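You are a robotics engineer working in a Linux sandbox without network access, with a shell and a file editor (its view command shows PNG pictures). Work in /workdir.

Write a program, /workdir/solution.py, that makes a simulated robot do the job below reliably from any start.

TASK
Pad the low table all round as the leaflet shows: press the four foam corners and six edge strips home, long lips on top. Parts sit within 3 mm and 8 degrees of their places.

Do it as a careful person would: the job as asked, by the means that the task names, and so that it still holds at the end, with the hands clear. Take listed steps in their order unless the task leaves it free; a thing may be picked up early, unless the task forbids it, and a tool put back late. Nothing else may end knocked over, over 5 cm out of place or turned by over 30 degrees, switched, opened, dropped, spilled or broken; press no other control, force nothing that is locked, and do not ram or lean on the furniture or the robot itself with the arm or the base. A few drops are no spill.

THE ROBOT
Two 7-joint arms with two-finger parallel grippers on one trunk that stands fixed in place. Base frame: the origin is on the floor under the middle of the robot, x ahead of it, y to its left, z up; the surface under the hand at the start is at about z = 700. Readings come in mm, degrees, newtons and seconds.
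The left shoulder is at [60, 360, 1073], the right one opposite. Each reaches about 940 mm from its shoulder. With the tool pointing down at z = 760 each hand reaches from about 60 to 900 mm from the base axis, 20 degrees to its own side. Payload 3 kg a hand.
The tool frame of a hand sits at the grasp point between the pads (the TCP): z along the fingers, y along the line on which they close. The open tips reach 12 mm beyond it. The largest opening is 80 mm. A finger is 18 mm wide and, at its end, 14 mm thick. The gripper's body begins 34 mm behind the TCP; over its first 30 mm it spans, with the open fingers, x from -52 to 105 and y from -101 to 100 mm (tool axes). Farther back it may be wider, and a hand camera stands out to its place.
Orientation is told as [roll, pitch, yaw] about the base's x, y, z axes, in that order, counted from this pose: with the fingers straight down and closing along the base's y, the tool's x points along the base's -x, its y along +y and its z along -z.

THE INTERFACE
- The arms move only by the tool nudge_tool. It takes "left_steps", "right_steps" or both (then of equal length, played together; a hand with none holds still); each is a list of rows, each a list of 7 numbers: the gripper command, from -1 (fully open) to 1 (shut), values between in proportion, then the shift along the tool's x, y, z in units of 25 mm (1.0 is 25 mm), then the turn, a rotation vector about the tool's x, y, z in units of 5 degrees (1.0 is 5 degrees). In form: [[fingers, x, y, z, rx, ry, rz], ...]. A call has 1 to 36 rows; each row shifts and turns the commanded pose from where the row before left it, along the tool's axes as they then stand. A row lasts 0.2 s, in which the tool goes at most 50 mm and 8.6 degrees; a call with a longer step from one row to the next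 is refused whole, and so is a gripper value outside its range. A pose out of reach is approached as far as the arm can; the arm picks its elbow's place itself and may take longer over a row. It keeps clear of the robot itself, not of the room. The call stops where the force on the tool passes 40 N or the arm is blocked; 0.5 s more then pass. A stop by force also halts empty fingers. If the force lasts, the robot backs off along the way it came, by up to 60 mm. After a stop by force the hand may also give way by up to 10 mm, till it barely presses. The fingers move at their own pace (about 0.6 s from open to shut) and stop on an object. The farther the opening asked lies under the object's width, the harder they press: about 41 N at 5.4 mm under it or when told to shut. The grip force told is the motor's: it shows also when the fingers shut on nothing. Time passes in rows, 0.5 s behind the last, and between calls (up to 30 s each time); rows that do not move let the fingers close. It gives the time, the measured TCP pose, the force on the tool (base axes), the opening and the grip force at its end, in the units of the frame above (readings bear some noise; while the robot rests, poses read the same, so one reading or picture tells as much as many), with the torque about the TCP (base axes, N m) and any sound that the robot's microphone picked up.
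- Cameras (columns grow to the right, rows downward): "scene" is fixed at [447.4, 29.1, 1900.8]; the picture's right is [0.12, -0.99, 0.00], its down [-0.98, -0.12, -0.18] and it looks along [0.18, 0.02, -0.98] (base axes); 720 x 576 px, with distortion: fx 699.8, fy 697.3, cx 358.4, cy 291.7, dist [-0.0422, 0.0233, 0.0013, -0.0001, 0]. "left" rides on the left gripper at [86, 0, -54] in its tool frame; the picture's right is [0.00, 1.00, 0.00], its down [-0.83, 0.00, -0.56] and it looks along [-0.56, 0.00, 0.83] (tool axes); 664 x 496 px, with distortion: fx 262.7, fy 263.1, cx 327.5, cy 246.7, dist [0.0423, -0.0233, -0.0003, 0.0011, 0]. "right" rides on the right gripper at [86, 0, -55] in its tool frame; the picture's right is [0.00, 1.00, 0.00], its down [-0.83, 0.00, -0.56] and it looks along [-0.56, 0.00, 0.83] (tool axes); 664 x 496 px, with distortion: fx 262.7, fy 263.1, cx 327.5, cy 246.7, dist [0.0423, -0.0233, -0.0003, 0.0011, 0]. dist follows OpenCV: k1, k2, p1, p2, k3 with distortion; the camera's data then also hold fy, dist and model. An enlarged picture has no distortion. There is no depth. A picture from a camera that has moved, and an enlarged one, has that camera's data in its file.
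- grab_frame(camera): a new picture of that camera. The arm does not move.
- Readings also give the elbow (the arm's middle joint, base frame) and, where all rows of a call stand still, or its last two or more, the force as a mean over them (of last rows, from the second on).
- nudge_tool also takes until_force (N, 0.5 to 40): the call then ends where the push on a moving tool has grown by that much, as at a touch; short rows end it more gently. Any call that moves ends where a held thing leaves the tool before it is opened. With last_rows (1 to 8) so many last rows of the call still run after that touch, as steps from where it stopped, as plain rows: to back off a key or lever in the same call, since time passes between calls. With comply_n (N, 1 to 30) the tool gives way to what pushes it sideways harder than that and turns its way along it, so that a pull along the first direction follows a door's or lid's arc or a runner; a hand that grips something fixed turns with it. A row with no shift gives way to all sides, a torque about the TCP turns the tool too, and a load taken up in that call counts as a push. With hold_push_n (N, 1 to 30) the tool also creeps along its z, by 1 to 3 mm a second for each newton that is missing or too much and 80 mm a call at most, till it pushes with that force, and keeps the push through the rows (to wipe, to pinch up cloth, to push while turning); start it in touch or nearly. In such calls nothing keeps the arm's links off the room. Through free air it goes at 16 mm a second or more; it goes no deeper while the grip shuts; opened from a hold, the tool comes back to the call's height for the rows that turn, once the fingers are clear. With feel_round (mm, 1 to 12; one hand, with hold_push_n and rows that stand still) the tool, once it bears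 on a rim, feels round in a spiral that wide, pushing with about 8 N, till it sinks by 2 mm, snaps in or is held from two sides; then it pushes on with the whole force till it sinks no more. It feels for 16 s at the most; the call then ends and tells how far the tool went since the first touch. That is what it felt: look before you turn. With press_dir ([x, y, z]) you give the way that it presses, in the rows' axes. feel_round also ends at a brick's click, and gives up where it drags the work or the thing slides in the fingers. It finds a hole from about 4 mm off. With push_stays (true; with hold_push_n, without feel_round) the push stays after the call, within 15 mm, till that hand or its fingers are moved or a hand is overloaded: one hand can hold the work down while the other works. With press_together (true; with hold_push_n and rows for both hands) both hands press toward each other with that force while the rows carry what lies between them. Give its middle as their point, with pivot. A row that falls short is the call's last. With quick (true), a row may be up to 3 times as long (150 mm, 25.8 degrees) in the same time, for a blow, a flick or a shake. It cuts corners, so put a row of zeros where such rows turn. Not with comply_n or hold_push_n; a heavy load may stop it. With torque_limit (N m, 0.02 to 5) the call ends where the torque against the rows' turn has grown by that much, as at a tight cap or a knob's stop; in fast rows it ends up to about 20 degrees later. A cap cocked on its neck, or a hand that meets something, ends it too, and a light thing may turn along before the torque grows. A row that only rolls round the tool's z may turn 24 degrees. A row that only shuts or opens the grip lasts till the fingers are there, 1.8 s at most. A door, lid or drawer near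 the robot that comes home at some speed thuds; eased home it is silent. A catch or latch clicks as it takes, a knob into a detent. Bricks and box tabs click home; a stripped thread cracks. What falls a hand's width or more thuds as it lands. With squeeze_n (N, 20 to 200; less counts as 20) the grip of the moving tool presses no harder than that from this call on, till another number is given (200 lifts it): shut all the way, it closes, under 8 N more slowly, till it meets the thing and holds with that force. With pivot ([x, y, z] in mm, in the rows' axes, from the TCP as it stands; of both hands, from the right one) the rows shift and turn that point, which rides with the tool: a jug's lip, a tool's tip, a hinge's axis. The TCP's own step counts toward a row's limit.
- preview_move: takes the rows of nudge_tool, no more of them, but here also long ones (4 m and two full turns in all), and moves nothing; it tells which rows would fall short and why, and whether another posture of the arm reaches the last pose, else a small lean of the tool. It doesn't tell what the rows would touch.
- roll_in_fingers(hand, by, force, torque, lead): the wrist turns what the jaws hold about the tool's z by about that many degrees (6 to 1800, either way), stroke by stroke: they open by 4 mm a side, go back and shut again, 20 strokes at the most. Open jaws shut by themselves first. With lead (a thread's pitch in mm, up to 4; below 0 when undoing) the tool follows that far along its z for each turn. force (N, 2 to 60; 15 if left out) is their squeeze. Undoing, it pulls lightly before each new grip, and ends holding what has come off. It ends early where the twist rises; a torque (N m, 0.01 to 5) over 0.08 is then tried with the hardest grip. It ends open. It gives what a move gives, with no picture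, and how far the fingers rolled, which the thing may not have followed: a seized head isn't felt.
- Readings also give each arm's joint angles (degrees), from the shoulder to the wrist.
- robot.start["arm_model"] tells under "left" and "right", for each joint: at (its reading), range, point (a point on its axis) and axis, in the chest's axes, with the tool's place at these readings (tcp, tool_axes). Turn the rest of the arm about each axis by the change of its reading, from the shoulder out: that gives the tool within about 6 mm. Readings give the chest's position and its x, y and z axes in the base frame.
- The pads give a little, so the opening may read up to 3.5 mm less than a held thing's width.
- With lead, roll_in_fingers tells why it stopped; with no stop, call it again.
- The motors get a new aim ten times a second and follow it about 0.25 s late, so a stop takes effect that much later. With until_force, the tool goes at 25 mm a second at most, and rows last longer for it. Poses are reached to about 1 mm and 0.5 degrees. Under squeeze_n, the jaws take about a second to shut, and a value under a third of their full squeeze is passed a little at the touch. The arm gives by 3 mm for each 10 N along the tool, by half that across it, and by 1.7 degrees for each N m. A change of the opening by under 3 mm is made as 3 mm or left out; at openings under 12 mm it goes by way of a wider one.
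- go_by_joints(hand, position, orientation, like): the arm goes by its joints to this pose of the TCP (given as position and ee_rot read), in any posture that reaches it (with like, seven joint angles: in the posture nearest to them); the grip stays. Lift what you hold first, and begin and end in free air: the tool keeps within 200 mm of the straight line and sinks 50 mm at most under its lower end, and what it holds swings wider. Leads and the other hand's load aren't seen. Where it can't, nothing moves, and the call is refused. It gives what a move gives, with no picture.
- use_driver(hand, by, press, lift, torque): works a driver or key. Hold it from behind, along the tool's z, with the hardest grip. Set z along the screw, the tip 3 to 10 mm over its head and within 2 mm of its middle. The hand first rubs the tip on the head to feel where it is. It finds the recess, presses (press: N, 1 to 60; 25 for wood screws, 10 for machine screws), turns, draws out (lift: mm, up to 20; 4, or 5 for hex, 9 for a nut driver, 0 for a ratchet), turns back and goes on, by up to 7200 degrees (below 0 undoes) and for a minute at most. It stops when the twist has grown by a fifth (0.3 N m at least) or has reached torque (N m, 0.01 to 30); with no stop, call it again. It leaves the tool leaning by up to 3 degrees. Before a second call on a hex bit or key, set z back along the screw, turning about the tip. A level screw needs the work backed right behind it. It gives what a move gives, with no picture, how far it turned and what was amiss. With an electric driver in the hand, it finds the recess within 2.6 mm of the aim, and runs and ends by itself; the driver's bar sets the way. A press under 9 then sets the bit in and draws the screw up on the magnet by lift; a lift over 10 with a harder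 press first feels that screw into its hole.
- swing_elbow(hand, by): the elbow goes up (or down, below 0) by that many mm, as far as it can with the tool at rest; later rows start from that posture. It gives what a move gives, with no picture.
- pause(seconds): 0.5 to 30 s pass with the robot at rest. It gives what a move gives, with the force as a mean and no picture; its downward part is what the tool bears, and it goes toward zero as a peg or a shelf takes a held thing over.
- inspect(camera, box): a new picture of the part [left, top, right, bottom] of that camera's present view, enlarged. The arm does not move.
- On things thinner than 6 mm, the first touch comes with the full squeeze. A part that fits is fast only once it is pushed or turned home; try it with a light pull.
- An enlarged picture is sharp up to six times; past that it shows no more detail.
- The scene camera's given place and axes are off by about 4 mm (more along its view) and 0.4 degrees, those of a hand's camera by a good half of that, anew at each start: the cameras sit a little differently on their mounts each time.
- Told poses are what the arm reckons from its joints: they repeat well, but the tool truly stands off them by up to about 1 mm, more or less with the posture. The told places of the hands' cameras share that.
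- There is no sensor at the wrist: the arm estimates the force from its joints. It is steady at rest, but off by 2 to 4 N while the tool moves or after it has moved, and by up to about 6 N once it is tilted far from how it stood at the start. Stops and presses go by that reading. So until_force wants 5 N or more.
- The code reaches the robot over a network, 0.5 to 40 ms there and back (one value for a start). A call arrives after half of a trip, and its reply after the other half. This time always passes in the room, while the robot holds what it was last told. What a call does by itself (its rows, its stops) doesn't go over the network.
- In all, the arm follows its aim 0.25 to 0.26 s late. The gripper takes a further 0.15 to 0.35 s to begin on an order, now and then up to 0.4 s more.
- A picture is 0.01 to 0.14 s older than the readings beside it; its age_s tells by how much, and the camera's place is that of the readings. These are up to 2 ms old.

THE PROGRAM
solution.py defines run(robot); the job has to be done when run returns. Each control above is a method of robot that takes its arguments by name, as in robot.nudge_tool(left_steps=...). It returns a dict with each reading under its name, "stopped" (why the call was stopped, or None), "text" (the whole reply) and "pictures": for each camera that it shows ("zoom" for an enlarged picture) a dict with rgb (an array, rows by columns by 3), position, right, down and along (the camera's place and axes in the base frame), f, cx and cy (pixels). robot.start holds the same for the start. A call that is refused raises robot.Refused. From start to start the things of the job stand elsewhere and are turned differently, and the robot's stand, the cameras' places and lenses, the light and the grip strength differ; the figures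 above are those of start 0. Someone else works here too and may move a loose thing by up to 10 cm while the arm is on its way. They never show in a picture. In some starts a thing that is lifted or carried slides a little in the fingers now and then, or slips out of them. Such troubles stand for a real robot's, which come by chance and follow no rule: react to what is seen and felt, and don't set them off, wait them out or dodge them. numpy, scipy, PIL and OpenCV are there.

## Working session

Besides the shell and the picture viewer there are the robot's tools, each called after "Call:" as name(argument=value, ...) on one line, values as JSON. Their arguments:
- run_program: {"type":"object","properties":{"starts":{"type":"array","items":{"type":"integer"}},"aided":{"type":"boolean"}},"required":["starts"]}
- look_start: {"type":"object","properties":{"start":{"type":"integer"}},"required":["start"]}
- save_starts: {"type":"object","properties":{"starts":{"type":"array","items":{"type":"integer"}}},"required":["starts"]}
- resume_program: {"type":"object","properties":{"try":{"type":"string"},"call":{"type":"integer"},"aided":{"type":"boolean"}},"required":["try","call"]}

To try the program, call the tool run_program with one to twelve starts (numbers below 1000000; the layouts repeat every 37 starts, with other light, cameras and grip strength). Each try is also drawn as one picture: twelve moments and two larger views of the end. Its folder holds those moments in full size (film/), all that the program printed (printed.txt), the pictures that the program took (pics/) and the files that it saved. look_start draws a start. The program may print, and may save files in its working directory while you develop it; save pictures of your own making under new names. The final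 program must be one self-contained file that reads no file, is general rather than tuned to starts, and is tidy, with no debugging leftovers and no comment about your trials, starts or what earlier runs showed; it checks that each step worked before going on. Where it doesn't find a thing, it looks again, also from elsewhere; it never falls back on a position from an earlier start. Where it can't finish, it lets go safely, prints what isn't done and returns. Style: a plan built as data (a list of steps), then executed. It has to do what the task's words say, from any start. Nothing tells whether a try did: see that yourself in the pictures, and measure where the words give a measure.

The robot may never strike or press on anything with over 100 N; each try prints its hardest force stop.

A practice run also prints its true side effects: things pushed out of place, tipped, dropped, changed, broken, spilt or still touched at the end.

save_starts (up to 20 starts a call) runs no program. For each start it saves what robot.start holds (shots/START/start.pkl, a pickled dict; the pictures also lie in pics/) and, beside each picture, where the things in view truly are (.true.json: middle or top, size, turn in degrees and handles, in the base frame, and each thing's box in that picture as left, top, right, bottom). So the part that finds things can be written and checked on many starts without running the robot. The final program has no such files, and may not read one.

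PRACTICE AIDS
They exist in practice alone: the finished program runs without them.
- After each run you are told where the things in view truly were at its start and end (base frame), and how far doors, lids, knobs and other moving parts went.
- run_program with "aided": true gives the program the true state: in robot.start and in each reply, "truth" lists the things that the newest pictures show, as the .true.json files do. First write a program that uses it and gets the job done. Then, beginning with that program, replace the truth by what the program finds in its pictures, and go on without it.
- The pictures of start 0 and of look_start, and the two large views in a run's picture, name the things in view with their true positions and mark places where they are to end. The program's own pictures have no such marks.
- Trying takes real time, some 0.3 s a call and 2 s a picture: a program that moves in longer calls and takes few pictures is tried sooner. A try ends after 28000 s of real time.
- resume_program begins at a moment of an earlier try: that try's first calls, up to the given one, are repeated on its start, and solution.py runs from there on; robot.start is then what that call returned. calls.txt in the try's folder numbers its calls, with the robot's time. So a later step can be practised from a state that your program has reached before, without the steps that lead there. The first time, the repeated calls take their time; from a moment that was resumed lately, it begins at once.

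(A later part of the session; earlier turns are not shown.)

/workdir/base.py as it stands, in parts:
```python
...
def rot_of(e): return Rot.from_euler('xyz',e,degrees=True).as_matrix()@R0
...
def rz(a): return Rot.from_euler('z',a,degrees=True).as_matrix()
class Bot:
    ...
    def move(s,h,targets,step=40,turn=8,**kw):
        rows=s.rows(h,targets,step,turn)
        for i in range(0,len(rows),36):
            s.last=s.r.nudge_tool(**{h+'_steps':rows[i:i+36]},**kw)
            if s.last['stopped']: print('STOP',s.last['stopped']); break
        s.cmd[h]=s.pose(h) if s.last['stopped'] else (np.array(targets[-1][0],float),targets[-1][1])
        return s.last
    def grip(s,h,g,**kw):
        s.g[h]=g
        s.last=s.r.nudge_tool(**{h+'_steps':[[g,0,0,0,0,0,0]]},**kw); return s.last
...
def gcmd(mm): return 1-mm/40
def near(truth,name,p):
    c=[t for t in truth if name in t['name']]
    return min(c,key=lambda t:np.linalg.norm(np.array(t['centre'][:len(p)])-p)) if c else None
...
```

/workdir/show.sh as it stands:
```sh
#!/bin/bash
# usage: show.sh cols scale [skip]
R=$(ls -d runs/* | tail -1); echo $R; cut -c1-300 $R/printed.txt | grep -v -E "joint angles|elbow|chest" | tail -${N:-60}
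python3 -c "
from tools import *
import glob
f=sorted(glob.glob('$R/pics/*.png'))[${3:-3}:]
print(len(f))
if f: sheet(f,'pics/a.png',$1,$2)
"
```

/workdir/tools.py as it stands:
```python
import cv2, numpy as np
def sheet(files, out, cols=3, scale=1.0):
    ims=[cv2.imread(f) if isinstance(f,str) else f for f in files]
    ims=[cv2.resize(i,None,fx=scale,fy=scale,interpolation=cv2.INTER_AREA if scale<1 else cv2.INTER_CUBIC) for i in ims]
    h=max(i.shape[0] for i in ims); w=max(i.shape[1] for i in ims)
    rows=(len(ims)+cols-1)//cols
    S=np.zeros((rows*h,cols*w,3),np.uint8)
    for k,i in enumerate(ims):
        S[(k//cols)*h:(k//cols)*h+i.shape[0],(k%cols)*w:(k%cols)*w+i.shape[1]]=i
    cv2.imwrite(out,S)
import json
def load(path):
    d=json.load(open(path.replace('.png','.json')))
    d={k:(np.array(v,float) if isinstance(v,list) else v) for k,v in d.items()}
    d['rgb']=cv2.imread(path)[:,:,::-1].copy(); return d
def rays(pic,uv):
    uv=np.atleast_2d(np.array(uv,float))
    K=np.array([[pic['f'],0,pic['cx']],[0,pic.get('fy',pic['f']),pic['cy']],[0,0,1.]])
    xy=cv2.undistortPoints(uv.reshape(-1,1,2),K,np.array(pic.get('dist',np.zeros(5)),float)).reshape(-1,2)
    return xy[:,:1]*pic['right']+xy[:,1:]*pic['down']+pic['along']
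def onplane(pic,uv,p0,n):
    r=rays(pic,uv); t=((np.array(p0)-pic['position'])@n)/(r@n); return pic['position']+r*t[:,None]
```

```bash
cd /workdir; ./show.sh 3 0.75
```

```text
runs/007_start36
time: 15.3
left_position: [760.3, 70.5, 872.2]
left_ee_rot: [0.0, 0.0, -134.9]
left_ft_force: [-10.1, 4.9, 30.0]
left_mean force: [-6.95, 3.31, 20.74]
left_still pressing with: 30
left_ft_torque: [0.33, 0.66, 0.15]
left_opening: 0.0
left_gripper_force: 23.5
right_position: [563.9, -135.4, 875.6]
right_ee_rot: [0.0, 0.0, -44.8]
right_ft_force: [1.8, -0.3, 0.5]
right_mean force: [1.73, -0.28, 0.31]
right_ft_torque: [0.05, 0.15, -0.11]
right_opening: 48.3
right_gripper_force: 11.2
left joints allow a turn about the tool's z of: [110.0, -240.0]
45 [0.1 0.3 0.8] [0.7, -0.2, 0.6] [-11.4, 5.4, 30.5] 48.3 ([211.0, -140.0, 67.0], -44.0, 95, 'T', [710.0, 80.0, 788.0], -90.0, 0) []
35 [-0.2 -0.4  1. ] [-0.6, -0.8, -0.7] [-11.5, 5.4, 30.6] 48.3 ([205.0, -133.0, 67.0], -44.0, 95, 'T', [710.0, 80.0, 788.0], -90.0, 0) []
30 [-0.3  0.5  0.4] [0.5, -1.1, -0.9] [-8.5, 4.0, 28.8] 48.3 ([201.0, -130.0, 67.0], -44.0, 95, 'T', [710.0, 80.0, 788.0], -90.0, 0) []
25 [0.2 0.2 0.8] [-0.2, -0.2, 0.5] [-8.8, 3.8, 29.5] 48.3 ([197.0, -126.0, 68.0], -44.0, 95, 'T', [710.0, 80.0, 788.0], -90.0, 0) []
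21 [-0.4  0.3  0.1] [-0.8, -0.6, 0.5] [-8.6, 3.7, 29.3] 48.3 ([194.0, -124.0, 67.0], -44.0, 95, 'T', [710.0, 80.0, 788.0], -90.0, 0) []
18 [-0.1 -0.2  0.6] [0.8, -0.7, 0.4] [-8.4, 3.7, 29.1] 48.3 ([193.0, -121.0, 67.0], -44.0, 95, 'T', [710.0, 80.0, 788.0], -90.0, 0) []
15 [-0.  -0.4  0.7] [-0.8, -3.4, 0.1] [-8.6, 3.7, 29.3] 48.3 ([191.0, -119.0, 67.0], -45.0, 95, 'T', [710.0, 80.0, 788.0], -90.0, 0) []
12 [-1.1 -1.5  0.3] [-2.8, -7.3, 0.8] [-8.4, 3.9, 29.2] 48.3 ([190.0, -118.0, 67.0], -45.0, 95, 'T', [710.0, 80.0, 788.0], -90.0, 0) []
9 [-2.5 -3.4  0.4] [-7.1, -10.2, 1.7] [-8.1, 3.9, 29.0] 48.3 ([190.0, -117.0, 67.0], -45.0, 94, 'T', [710.0, 80.0, 788.0], -90.0, 0) []
6 [-2.6 -4.2  0.8] [-10.6, -11.2, 4.7] [-4.1, 4.6, 29.5] 48.6 ([189.0, -117.0, 67.0], -45.0, 93, 'T', [711.0, 80.0, 788.0], -90.0, 0) []
3 [-3.  -5.   1.1] [-12.2, -13.3, 5.1] [-1.0, 4.4, 27.9] 48.6 ([188.0, -116.0, 67.0], -45.0, 92, 'T', [712.0, 81.0, 788.0], -90.0, 0) []
0 [-1.3 -2.1  2.1] [-6.5, -8.6, 4.5] [-0.9, 4.2, 28.0] 49.0 ([184.0, -112.0, 67.0], -45.0, 91, 'T', [712.0, 81.0, 788.0], -90.0, 0) []
-3 [-0.7 -1.   2.5] [-3.8, -6.4, 4.9] [-1.8, 4.2, 28.6] 48.6 ([180.0, -110.0, 67.0], -45.0, 90, 'T', [712.0, 81.0, 788.0], -90.0, 0) ['heard: snap']
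-6 [-2.7 -3.1  2.5] [-9.5, -11.2, 6.2] [-1.4, 4.1, 28.3] 48.6 ([180.0, -109.0, 67.0], -45.0, 90, 'T', [712.0, 81.0, 788.0], -90.0, 0) []
-9 [-3.1 -4.9  2.3] [-15.0, -15.8, 7.7] [-0.5, 7.0, 29.8] 49.0 ([180.0, -109.0, 67.0], -45.0, 90, 'T', [713.0, 81.0, 788.0], -90.0, 0) []
-12 [-4.5 -6.5  2.4] [-17.3, -19.6, 9.0] [1.4, 5.8, 30.4] 49.0 ([181.0, -109.0, 67.0], -45.0, 90, 'T', [714.0, 82.0, 788.0], -90.0, 0) []
([181.0, -109.0, 67.0], -45.0, 90, 'T', [714.0, 82.0, 788.0], -90.0, 0)
6
```

View /workdir/pics/a.png

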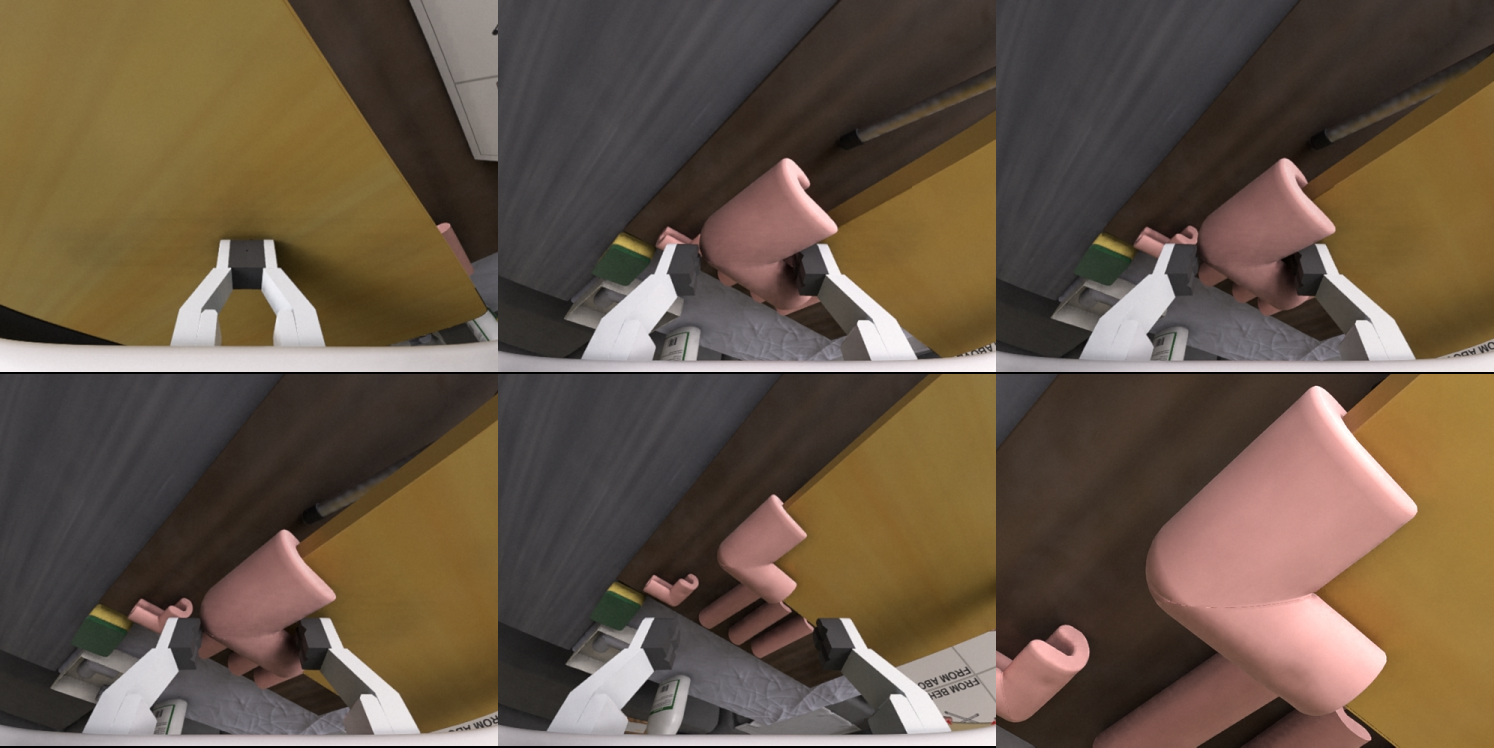

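```bash
cd /workdir; python3 -c "
import json, numpy as np
for i in range(37):
    th={}
    for c in ['scene','left','right']:
        for t in json.load(open(f'shots/{i}/pics/000_{c}.true.json'))['things']:
            th[(t['name'],tuple(t['centre']))]=t
    tb=[t for t in th.values() if t['name']=='low table'][0]
    s=np.array([t['centre'] for t in th.values() if 'strip' in t['name']])
    off=s.mean(0)-[783,80,732]
    a=np.radians(tb['yaw']); R=np.array([[np.cos(a),-np.sin(a)],[np.sin(a),np.cos(a)]])
    C=np.array([[x,y] for x in(-192,192) for y in(-121.5,121.5)])@R.T+tb['centre'][:2]
    Cr=C-off[:2]
    cy=sorted([(round(t['centre'][1]-off[1]),t['yaw']) for t in th.values() if 'foam corner' in t['name']])
    print(i,'off',off[:2].round(),'rel',(tb['centre']-off)[:2].round(),tb['yaw'],tb['tilt'],'relx',Cr[:,0].min().round(),Cr[:,0].max().round(),'rely',Cr[:,1].min().round(),Cr[:,1].max().round(),'absx',C[:,0].min().round(),C[:,0].max().round(), cy if i%9==0 else '')
"
```

```text
0 off [0. 0.] rel [609.  77.] -1.0 3 relx 415.0 803.0 rely -48.0 202.0 absx 415.0 803.0 [(-304, 47.0), (-206, 44.0), (355, 41.0), (449, 50.0)]
1 off [-50. -50.] rel [633. 117.] 8.0 3 relx 426.0 840.0 rely -30.0 264.0 absx 376.0 790.0 
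2 off [-50. -50.] rel [728.  91.] 91.0 0 relx 603.0 853.0 rely -103.0 285.0 absx 553.0 803.0 
3 off [ 50. -50.] rel [602. 135.] -175.0 3 relx 400.0 804.0 rely -3.0 273.0 absx 450.0 854.0 
4 off [-50. -50.] rel [596.  78.] 170.0 3 relx 386.0 806.0 rely -75.0 231.0 absx 336.0 756.0 
5 off [-50.   0.] rel [710.  80.] -90.0 0 relx 588.0 832.0 rely -112.0 272.0 absx 538.0 782.0 
6 off [ -50. -100.] rel [610.  86.] 4.0 3 relx 410.0 810.0 rely -49.0 221.0 absx 360.0 760.0 
7 off [   0. -100.] rel [609.  47.] -18.0 3 relx 389.0 829.0 rely -128.0 222.0 absx 389.0 829.0 
8 off [   0. -100.] rel [607.  68.] 94.0 0 relx 472.0 742.0 rely -132.0 268.0 absx 472.0 742.0 
9 off [-50. -50.] rel [667.  97.] -173.0 0 relx 462.0 872.0 rely -47.0 241.0 absx 412.0 822.0 [(-304, 47.0), (-206, 44.0), (355, 41.0), (449, 50.0)]
10 off [ 50. 100.] rel [600.  53.] -8.0 3 relx 393.0 807.0 rely -94.0 200.0 absx 443.0 857.0 
11 off [-50. -50.] rel [607. 118.] -173.0 3 relx 402.0 812.0 rely -26.0 262.0 absx 352.0 762.0 
12 off [-50.  50.] rel [655.  76.] -9.0 5 relx 446.0 864.0 rely -74.0 226.0 absx 396.0 814.0 
13 off [-50. -50.] rel [627.  93.] 171.0 3 relx 418.0 836.0 rely -57.0 243.0 absx 368.0 786.0 
14 off [   0. -100.] rel [710.  80.] -90.0 0 relx 588.0 832.0 rely -112.0 272.0 absx 588.0 832.0 
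15 off [   0. -100.] rel [637.  34.] -180.0 3 relx 445.0 829.0 rely -88.0 156.0 absx 445.0 829.0 
16 off [-50.   0.] rel [610.  87.] -16.0 3 relx 392.0 828.0 rely -83.0 257.0 absx 342.0 778.0 
17 off [50. 50.] rel [587.  16.] -171.0 3 relx 378.0 796.0 rely -134.0 166.0 absx 428.0 846.0 
18 off [-50.   0.] rel [644.  46.] 14.0 6 relx 428.0 860.0 rely -118.0 210.0 absx 378.0 810.0 [(-304, 47.0), (-206, 44.0), (355, 41.0), (449, 50.0)]
19 off [-50. -50.] rel [606.  76.] 160.0 3 relx 384.0 828.0 rely -104.0 256.0 absx 334.0 778.0 
20 off [ 50. -50.] rel [638.  74.] 98.0 0 relx 491.0 785.0 rely -133.0 281.0 absx 541.0 835.0 
21 off [   0. -100.] rel [606. 101.] 179.0 3 relx 412.0 800.0 rely -24.0 226.0 absx 412.0 800.0 
22 off [-50. -50.] rel [597. 106.] 18.0 3 relx 377.0 817.0 rely -69.0 281.0 absx 327.0 767.0 
23 off [-50. -50.] rel [710.  80.] -90.0 0 relx 588.0 832.0 rely -112.0 272.0 absx 538.0 782.0 
24 off [   0. -100.] rel [652. 120.] -168.0 0 relx 439.0 865.0 rely -39.0 279.0 absx 439.0 865.0 
25 off [0. 0.] rel [661.  76.] 150.0 0 relx 434.0 888.0 rely -125.0 277.0 absx 434.0 888.0 
26 off [-50.   0.] rel [582. 159.] -179.0 3 relx 388.0 776.0 rely 34.0 284.0 absx 338.0 726.0 
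27 off [ 0. 50.] rel [626. 143.] -5.0 3 relx 424.0 828.0 rely 5.0 281.0 absx 424.0 828.0 [(-304, 47.0), (-206, 44.0), (355, 41.0), (449, 50.0)]
28 off [0. 0.] rel [570.  72.] 85.0 6 relx 432.0 708.0 rely -130.0 274.0 absx 432.0 708.0 
29 off [-50.  50.] rel [658.  78.] -92.0 0 relx 530.0 786.0 rely -118.0 274.0 absx 480.0 736.0 
30 off [  0. 100.] rel [669. 162.] -179.0 0 relx 475.0 863.0 rely 37.0 287.0 absx 475.0 863.0 
31 off [ 0. 50.] rel [655.  99.] -168.0 0 relx 442.0 868.0 rely -60.0 258.0 absx 442.0 868.0 
32 off [  0. 100.] rel [692.  74.] -11.0 0 relx 480.0 904.0 rely -82.0 230.0 absx 480.0 904.0 
33 off [ -50. -100.] rel [679.  30.] 174.0 0 relx 475.0 883.0 rely -111.0 171.0 absx 425.0 833.0 
34 off [-50.   0.] rel [718.  37.] -3.0 0 relx 520.0 916.0 rely -94.0 168.0 absx 470.0 866.0 
35 off [0. 0.] rel [710.  80.] -90.0 0 relx 588.0 832.0 rely -112.0 272.0 absx 588.0 832.0 
36 off [0. 0.] rel [710.  80.] -90.0 0 relx 588.0 832.0 rely -112.0 272.0 absx 588.0 832.0 [(-304, 47.0), (-206, 44.0), (355, 41.0), (449, 50.0)]
```

View /workdir/runs/007_start36/film.png

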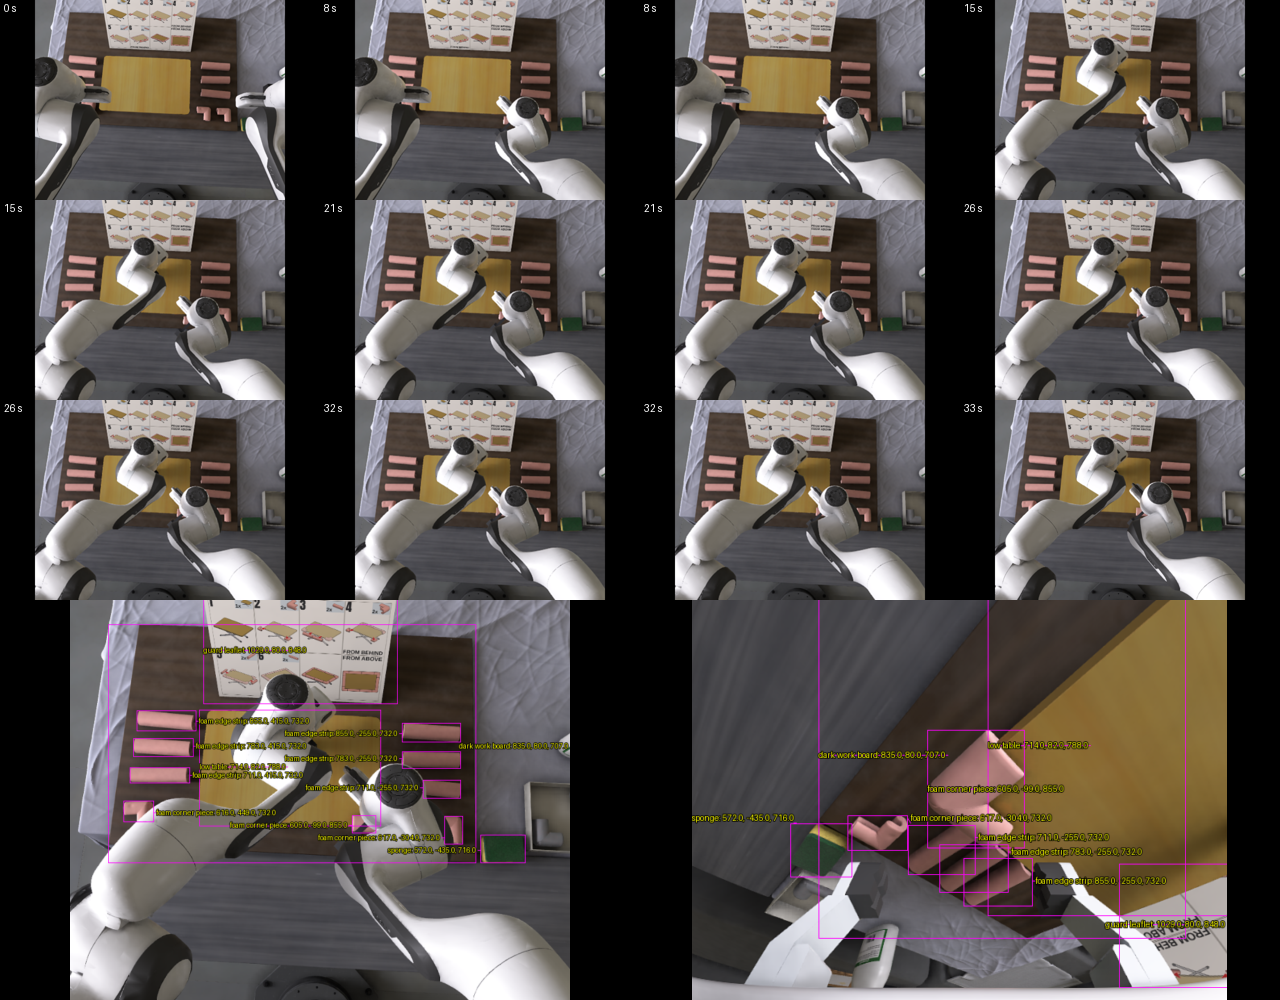

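```bash
cd /workdir; python3 -c "
from tools import *
p=load('runs/003_start0/pics/004_zoom.png')
print(onplane(p,[(34,324),(613,391)],[0,0,715],np.array([0,0,1.])))
ims=[]
for i in (17,27,29,8):
    im=cv2.imread(f'shots/{i}/pics/000_scene.png'); ims.append(im)
sheet(ims,'pics/a.png',2,1.3)
"
```

```text
[[ 942.99084587  299.24283665  715.        ]
 [ 942.42640469 -126.5428154   715.        ]]
```

View /workdir/pics/a.png

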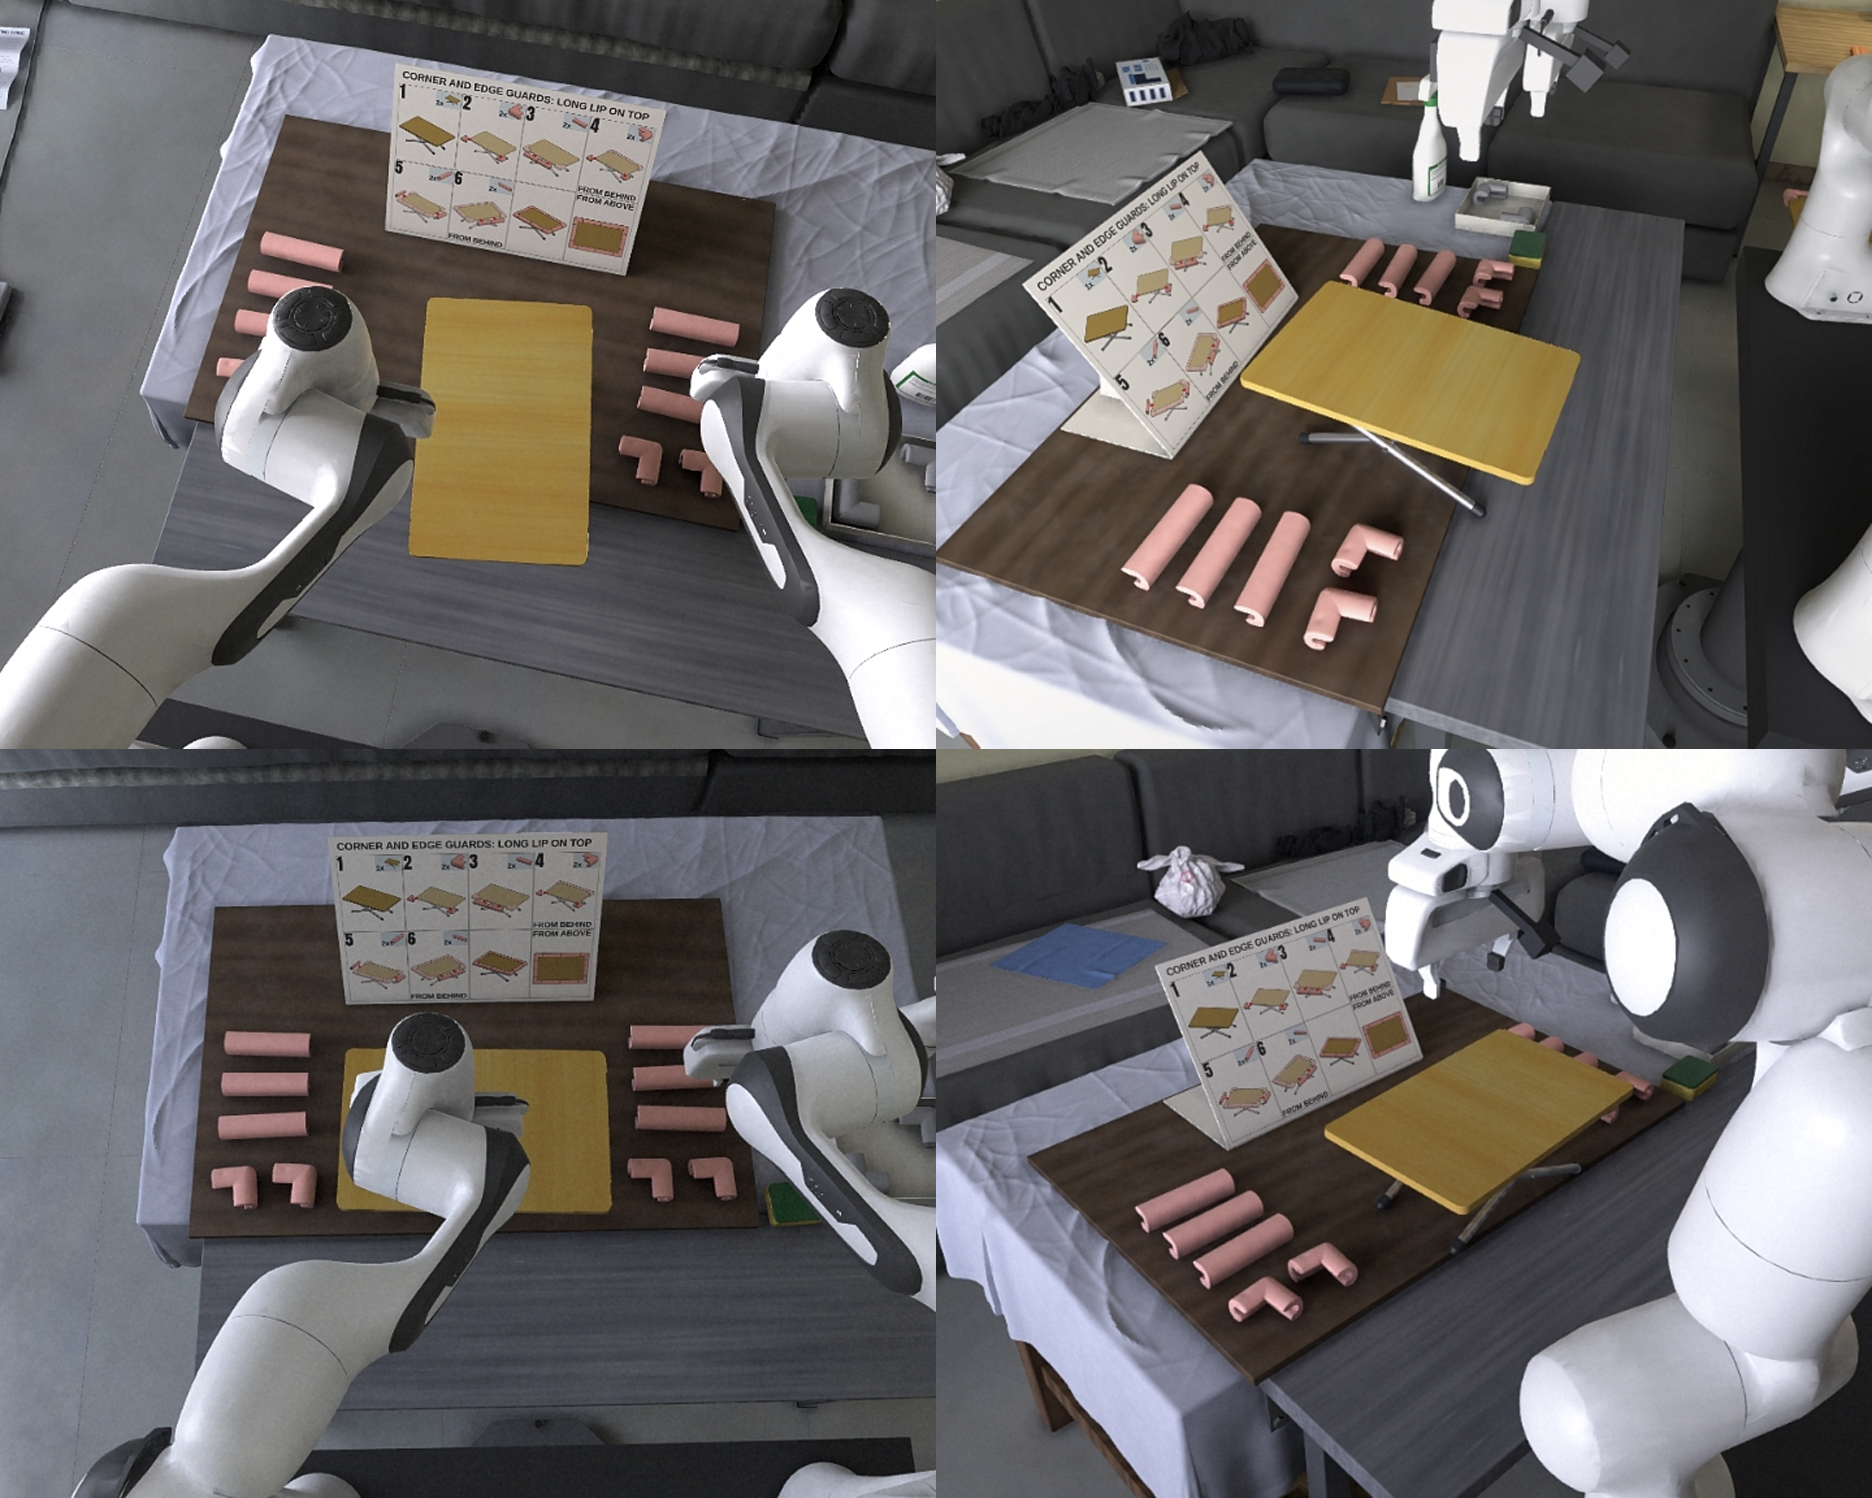

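```bash
cd /workdir; cat >> base.py <<'EOF'
def grasp(kind,tau,flip,w,h=7.0,u0=None):
    t=np.radians(tau); c=np.array([np.cos(t),0,np.sin(t)]); z=np.array([np.sin(t),0,-np.cos(t)])
    y=c*flip; G=np.c_[np.cross(y,z),y,z]
    mid=np.array([-6.8,0,5.]) if kind=='corner' else np.array([0,0,5.])
    # slide along the finger direction until the lip-side tip is at height h
    k=(h-(mid[2]+w/2*c[2]))/z[2]
    return mid+(k-12)*z,G
EOF
cat > body.py <<'EOF'
def run(robot):
    b=Bot(robot)
    T=robot.start['truth']
    for kind,at,cases in (('corner',[617,-304],[(0,46),(13,46),(13,42),(20,46)]),('strip',[711,-255],[(0,29),(10,29),(18,29),(18,25)])):
      for tau,w in cases:
        c=near(T,kind,at); a=c['yaw']+90 if kind=='corner' else (c['yaw']+90+90)%180-90
        Rp=rz(a); t,G=grasp(kind,tau,1 if kind=='corner' else -1,w); g=np.array(c['centre'])+Rp@t; Q=Rp@G
        b.g['right']=gcmd(66 if kind=='corner' else 48)
        r=b.move('right',[(g+[0,0,130],Q),(g,Q)]); f0=r['right_ft_force']
        r=b.grip('right',gcmd(w))
        r=b.move('right',[(g+[0,0,30],Q)])
        n=near(r['truth'],kind,at)
        print(kind,tau,w,f0,r['right_opening'],r['right_gripper_force'],np.round(Rp.T@(np.array(n['centre'])-c['centre']-(r['right_position']-g)),1),n['yaw']-c['yaw'],n['tilt'],n['foot_top_z'])
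        robot.grab_frame(camera='right')
        r=b.move('right',[(g+[0,0,1],Q)])
        r=b.grip('right',gcmd(66 if kind=='corner' else 48))
        r=b.move('right',[(g+[0,0,130],Q)])
        r=robot.grab_frame(camera='scene'); T=r['truth'] if near(r['truth'],kind,at) and np.linalg.norm(np.array(near(r['truth'],kind,at)['centre'][:2])-at)<20 else robot.grab_frame(camera='right')['truth']
    print([t for t in robot.grab_frame(camera='scene')['truth'] if 'foam' not in t['name']])
EOF
cat base.py body.py > solution.py
```

```text
(no output)
```

Call:
run_program(starts=[0], aided=true)

```text
start 0: the program ran to its end; ended at 62 s after 69 calls; force stops 5, the hardest at 86 N; side effects: none; picture: runs/008_start0/film.png
truly, at the start (base frame, mm): low table middle [609.0, 77.0, 780.0], turned -1.0 degrees; foam corner piece middle [618.0, 355.0, 732.0], turned 41.0 degrees; foam corner piece middle [617.0, -206.0, 732.0], turned 44.0 degrees; foam corner piece middle [617.0, -304.0, 732.0], turned 47.0 degrees; foam corner piece middle [616.0, 449.0, 732.0], turned 50.0 degrees; foam edge strip middle [711.0, 415.0, 732.0], turned -88.0 degrees; foam edge strip middle [711.0, -255.0, 732.0], turned -93.0 degrees; foam edge strip middle [783.0, 415.0, 732.0], turned -91.0 degrees; foam edge strip middle [783.0, -255.0, 732.0], turned -88.0 degrees; foam edge strip middle [855.0, 415.0, 732.0], turned -93.0 degrees; foam edge strip middle [855.0, -255.0, 732.0], turned -91.0 degrees
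truly, at the end (base frame, mm): low table middle [609.0, 77.0, 780.0], turned -1.0 degrees; foam corner piece middle [618.0, 355.0, 732.0], turned 41.0 degrees; foam corner piece middle [617.0, -206.0, 732.0], turned 44.0 degrees; foam corner piece middle [609.0, -292.0, 732.0], turned 49.0 degrees; foam corner piece middle [616.0, 449.0, 732.0], turned 50.0 degrees; foam edge strip middle [711.0, 415.0, 732.0], turned -88.0 degrees; foam edge strip middle [750.0, -257.0, 726.0], turned -93.0 degrees; foam edge strip middle [783.0, 415.0, 732.0], turned -91.0 degrees; foam edge strip middle [804.0, -255.0, 726.0], turned -88.0 degrees; foam edge strip middle [855.0, 415.0, 732.0], turned -93.0 degrees; foam edge strip middle [855.0, -255.0, 732.0], turned -91.0 degrees; sponge middle [572.0, -435.0, 716.0]; spare corner guard middle [609.0, -539.0, 719.0], turned -134.0 degrees; dark work board middle [835.0, 80.0, 707.0], turned -90.0 degrees; guard tray middle [655.0, -595.0, 717.0], turned -90.0 degrees; spray bottle middle [840.0, -645.0, 835.0], turned 80.0 degrees
corner 0 46 [0.5, -1.3, 0.5] 46.0 0.1 [  6.2  -1.2 -28.7] 1.0 90 [714.0, 749.0]
STOP stopped in row 1 (right hand): the force on the tool passed its limit at 86 N (the readings are from after the stop); the commanded pose is now the measured one
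corner 13 46 [1.4, -1.6, 0.3] 47.0 0.0 [ -0.4  -0.8 -29.8] 1.0 90 [715.0, 749.0]
STOP stopped in row 1 (right hand): the force on the tool passed its limit at 40 N (the readings are from after the stop); the commanded pose is now the measured one
corner 13 42 [0.2, -1.7, 1.0] 42.2 0.1 [  1.3   1.5 -29.9] -1.0 90 [715.0, 749.0]
corner 20 46 [0.1, -1.8, 4.0] 44.3 5.3 [0.3 0.6 1.5] -1.0 95 [742.0, 782.0]
strip 0 29 [0.3, -0.7, 0.8] 27.4 0.1 [ 23.   -0.4 -33.4] 0.0 34 [703.0, 750.0]
STOP stopped in row 6 (right hand): the force on the tool passed its limit at 40 N (the readings are from after the stop); the commanded pose is now the measured one
strip 10 29 [-0.8, -1.6, 2.2] 29.3 0.0 [  0.5   0.4 -30.6] 0.0 26 [703.0, 749.0]
STOP stopped in row 1 (right hand): the force on the tool passed its limit at 51 N (the readings are from after the stop); the commanded pose is now the measured one
strip 18 29 [-0.5, -1.8, 0.2] 29.3 0.1 [  4.7   0.2 -31.2] 0.0 26 [703.0, 749.0]
STOP stopped in row 1 (right hand): the force on the tool passed its limit at 71 N (the readings are from after the stop); the commanded pose is now the measured one
strip 18 25 [0.2, -1.8, 0.6] 23.9 10.8 [ 2.9 -0.4  0.1] 0.0 28 [733.0, 779.0]
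[{'name': 'low table', 'centre': [609.0, 77.0, 780.0], 'size': [384.0, 243.0, 146.0], 'yaw': -1.0, 'tilt': 3, 'foot_top_z': [697.0, 864.0]}, {'name': 'sponge', 'centre': [572.0, -435.0, 716.0], 'corners': [[605.0, -478.0, 703.0], [599.0, -388.0, 703.0], [539.0, -392.0, 703.0], [545.0, -482.0, 717.0]], 'top_z': 732.0}, {'name': 'spare corner guard', 'centre': [609.0, -539.0, 719.0], 'size': [93.0, 34.0, 66.0], 'yaw': -134.0, 'tilt': 90, 'foot_top_z': [702.0, 736.0]}, {'name': 'dark work board', 'centre': [835.0, 80.0, 707.0], 'size': [900.0, 600.0, 15.0], 'yaw': -90.0, 'tilt': 0, 'foot_top_z': [700.0, 715.0]}, {'name': 'guard tray', 'centre': [655.0, -595.0, 717.0], 'size': [190.0, 170.0, 35.0], 'yaw': -90.0, 'tilt': 0, 'foot_top_z': [700.0, 735.0]}, {'name': 'spray bottle', 'centre': [840.0, -645.0, 835.0], 'size': [111.0, 58.0, 270.0], 'yaw': 80.0, 'tilt': 0, 'foot_top_z': [700.0, 970.0]}]
```

```bash
cd /workdir; R=$(ls -d runs/* | tail -1); python3 -c "
from tools import *
import glob
f=sorted(glob.glob('$R/pics/*right.png'))[1:]
sheet(f[:8],'pics/a.png',4,0.7)"
```

```text
(no output)
```

View /workdir/pics/a.png

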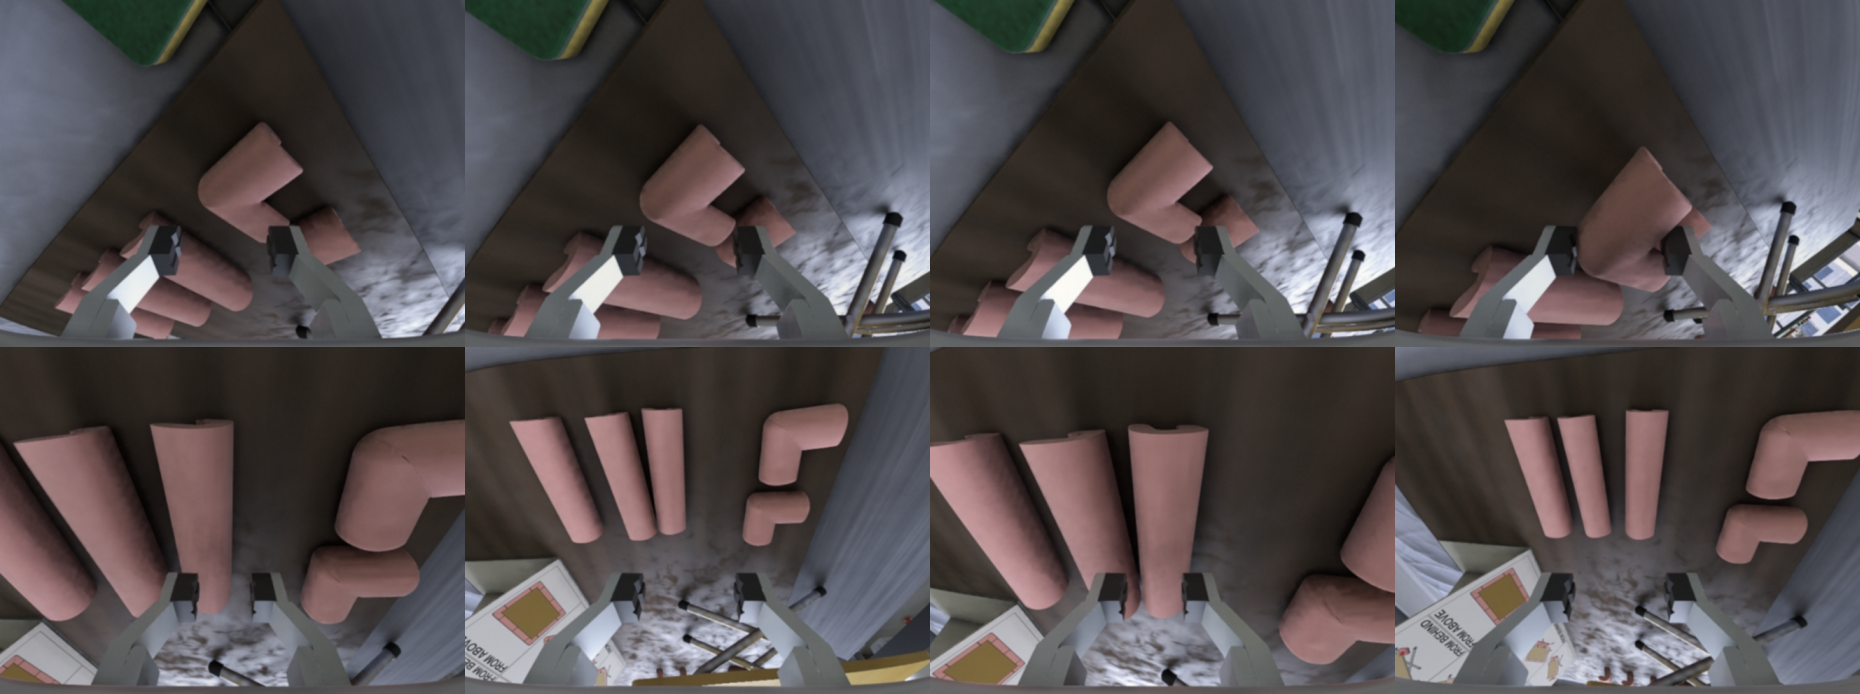

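```bash
cd /workdir; cat > body.py <<'EOF'
def run(robot):
    b=Bot(robot)
    T=robot.start['truth']
    # board touch
    for hand,at in (('right',[780,-130]),('left',[800,290])):
        b.g[hand]=gcmd(30)
        b.move(hand,[([*at,950],rot_of([0,0,90 if hand=='right' else -90]))]) if 0 else None
    cases=[('right','corner',[617,-304],0,5),('right','corner',[617,-206],13,5),('right','strip',[711,-255],18,7),('right','strip',[783,-255],18,5),('right','strip',[855,-255],0,5),
           ('left','corner',[616,449],13,7),('left','corner',[618,355],20,7),('left','strip',[711,415],10,5),('left','strip',[783,415],22,7),('left','strip',[855,415],10,7)]
    for hand,kind,at,tau,h in cases:
        c=near(T,kind,at); a=c['yaw']+90 if kind=='corner' else (c['yaw']+90+90)%180-90
        Rp=rz(a); w=44 if kind=='corner' else 26
        flip=1 if kind=='corner' else (-1 if hand=='right' else 1)
        if hand=='left' and kind=='corner': flip=-1
        t,G=grasp(kind,tau,flip,w,h); g=np.array(c['centre'])+Rp@t; Q=Rp@G
        w0=66 if kind=='corner' else 48
        b.g[hand]=gcmd(w0)
        r=b.move(hand,[(g+[0,0,200],Q),(g+[0,0,30],Q)])
        r=b.move(hand,[(g,Q)],step=5,until_force=8)
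        print(hand,kind,'tau',tau,'h',h,'err',np.round(r[hand+'_position']-g,1),r[hand+'_ft_force'])
        def rep(tag):
            n=near(r['truth'],kind,at)
            print('    ',tag,r[hand+'_opening'],r[hand+'_gripper_force'],r[hand+'_ft_force'],np.round(Rp.T@(np.array(n['centre'])-c['centre']-(r[hand+'_position']-g)),1),n['yaw']-c['yaw'],n['tilt'],n['foot_top_z'])
        for ww in ((52,48,44,40,36) if kind=='corner' else (34,30,26,22)):
            r=b.grip(hand,gcmd(ww)); rep(ww)
        r=b.move(hand,[(g+[0,0,30],Q)],step=8); rep('lift')
        robot.grab_frame(camera=hand)
        r=b.move(hand,[(g+[0,0,1],Q)],step=5,until_force=8)
        r=b.grip(hand,gcmd(w0)); rep('open')
        r=b.move(hand,[(g+[0,0,200],Q)])
EOF
cat base.py body.py > solution.py
```

```text
(no output)
```

Call:
run_program(starts=[0], aided=true)

```text
start 0: the program ran to its end; ended at 161 s after 114 calls; force stops 0; side effects: none; picture: runs/009_start0/film.png
truly, at the start (base frame, mm): low table middle [609.0, 77.0, 780.0], turned -1.0 degrees; foam corner piece middle [618.0, 355.0, 732.0], turned 41.0 degrees; foam corner piece middle [617.0, -206.0, 732.0], turned 44.0 degrees; foam corner piece middle [617.0, -304.0, 732.0], turned 47.0 degrees; foam corner piece middle [616.0, 449.0, 732.0], turned 50.0 degrees; foam edge strip middle [711.0, 415.0, 732.0], turned -88.0 degrees; foam edge strip middle [711.0, -255.0, 732.0], turned -93.0 degrees; foam edge strip middle [783.0, 415.0, 732.0], turned -91.0 degrees; foam edge strip middle [783.0, -255.0, 732.0], turned -88.0 degrees; foam edge strip middle [855.0, 415.0, 732.0], turned -93.0 degrees; foam edge strip middle [855.0, -255.0, 732.0], turned -91.0 degrees
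truly, at the end (base frame, mm): low table middle [609.0, 77.0, 780.0], turned -1.0 degrees; foam corner piece middle [617.0, 358.0, 732.0], turned 44.0 degrees; foam corner piece middle [616.0, -205.0, 732.0], turned 44.0 degrees; foam corner piece middle [594.0, -283.0, 732.0], turned 46.0 degrees; foam corner piece middle [614.0, 476.0, 732.0], turned 18.0 degrees; foam edge strip middle [713.0, 415.0, 732.0], turned -88.0 degrees; foam edge strip middle [727.0, -257.0, 732.0], turned -92.0 degrees; foam edge strip middle [776.0, 415.0, 732.0], turned -91.0 degrees; foam edge strip middle [789.0, -255.0, 732.0], turned -88.0 degrees; foam edge strip middle [857.0, 414.0, 732.0], turned -94.0 degrees; foam edge strip middle [850.0, -255.0, 732.0], turned -91.0 degrees; guard leaflet middle [1029.0, 80.0, 848.0], turned -90.0 degrees; sponge middle [572.0, -435.0, 716.0]; dark work board middle [835.0, 80.0, 707.0], turned -90.0 degrees
.2, 1.3] [13.6  2.6  9.8] -25.0 118 [689.0, 790.0]
STOP stopped in row 6 (left hand): the force on the tool changed by as much as was asked; the commanded pose now lies on the row's line, as far along as the tool got
left corner tau 20 h 7 err [-1.7  0.4  0.4] [-2.2, 0.9, 2.3]
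     52 51.4 1.7 [-1.8, 0.5, 1.6] [ 0.6 -0.3  0.6] 2.0 89 [715.0, 750.0]
     48 46.3 4.3 [-1.9, 0.4, 1.5] [ 0.7 -0.4 -0.3] 2.0 93 [713.0, 751.0]
     44 38.0 14.4 [-2.1, -0.4, 1.5] [ 0.8 -0.4 -0.3] 2.0 95 [712.0, 753.0]
     40 38.9 4.6 [-2.1, 0.0, 1.8] [ 1.3 -1.1 -0.4] 3.0 95 [712.0, 753.0]
     36 37.3 9.3 [-2.1, 0.0, 1.8] [ 1.3 -1.1  0.6] 3.0 95 [712.0, 753.0]
     lift 37.3 9.2 [-3.3, -0.3, 0.9] [ 1.  -0.9 -0.3] 3.0 95 [742.0, 783.0]
     open 66.2 0.1 [-2.1, -0.1, 1.6] [ 3.  -2.  -1.5] 3.0 90 [715.0, 750.0]
left strip tau 10 h 5 err [ 0.2 -1.   0.4] [-0.1, -0.6, -2.0]
     34 32.5 1.7 [0.0, -0.5, -2.2] [-0.2  1.1 -0.5] 0.0 91 [715.0, 750.0]
     30 29.2 2.9 [0.0, -0.4, -2.3] [-0.2  1.1 -0.5] 0.0 91 [715.0, 750.0]
     26 25.0 7.0 [0.9, -0.3, -1.1] [-0.3  1.1  0.2] 0.0 94 [714.0, 751.0]
     22 23.9 8.8 [0.0, -0.3, -2.1] [-0.1  1.1  0.2] 0.0 94 [714.0, 751.0]
     lift 23.3 9.6 [-1.8, -0.1, -1.0] [ 0.5  1.  -0.2] 0.0 94 [744.0, 781.0]
     open 48.2 0.1 [-1.9, 0.6, -0.2] [ 1.3  1.  -1.9] 0.0 90 [715.0, 749.0]
left strip tau 22 h 7 err [ 0.4 -1.3  1.7] [-0.2, -0.5, 0.1]
     34 32.8 1.7 [0.0, -0.5, 0.2] [ 0.5  1.3 -1.7] 0.0 89 [715.0, 750.0]
     30 29.6 4.0 [0.0, -0.3, 0.3] [ 0.5  1.3 -1.7] 0.0 89 [715.0, 749.0]
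     26 21.5 21.4 [-0.1, -0.6, 0.1] [ 0.4  1.3 -1.7] 0.0 88 [714.0, 750.0]
     22 22.1 1.8 [0.0, -0.7, 0.4] [ 4.4  1.2 -0.7] 0.0 131 [708.0, 757.0]
     lift 22.4 3.3 [0.0, -0.1, -0.8] [5.  1.3 0.7] 0.0 140 [740.0, 788.0]
     open 48.2 0.1 [-0.9, 1.0, 2.5] [-4.5  1.  -3.1] 0.0 173 [713.0, 751.0]
left strip tau 10 h 7 err [-0.3 -1.7  1.8] [-1.0, 0.7, -0.6]
     34 34.0 0.0 [-1.1, 0.0, -0.5] [ 0.1  1.7 -2.1] -1.0 90 [715.0, 749.0]
     30 28.7 2.2 [-1.2, 0.1, -0.1] [ 0.1  1.7 -2.2] -1.0 91 [715.0, 750.0]
     26 25.3 5.8 [-0.8, 0.2, -0.7] [ 0.2  1.7 -2.1] -1.0 91 [715.0, 750.0]
     22 19.3 28.8 [-1.0, -0.3, -0.7] [-0.8  1.7 -2. ] -1.0 89 [715.0, 750.0]
     lift 22.2 1.1 [-1.0, -0.2, 0.3] [  1.    1.2 -12.2] -1.0 91 [734.0, 769.0]
STOP stopped in row 6 (left hand): the force on the tool changed by as much as was asked; the commanded pose now lies on the row's line, as far along as the tool got
     open 48.2 0.1 [-2.0, -1.0, 1.6] [ 1.8  1.  -8.9] -1.0 90 [715.0, 749.0]
```

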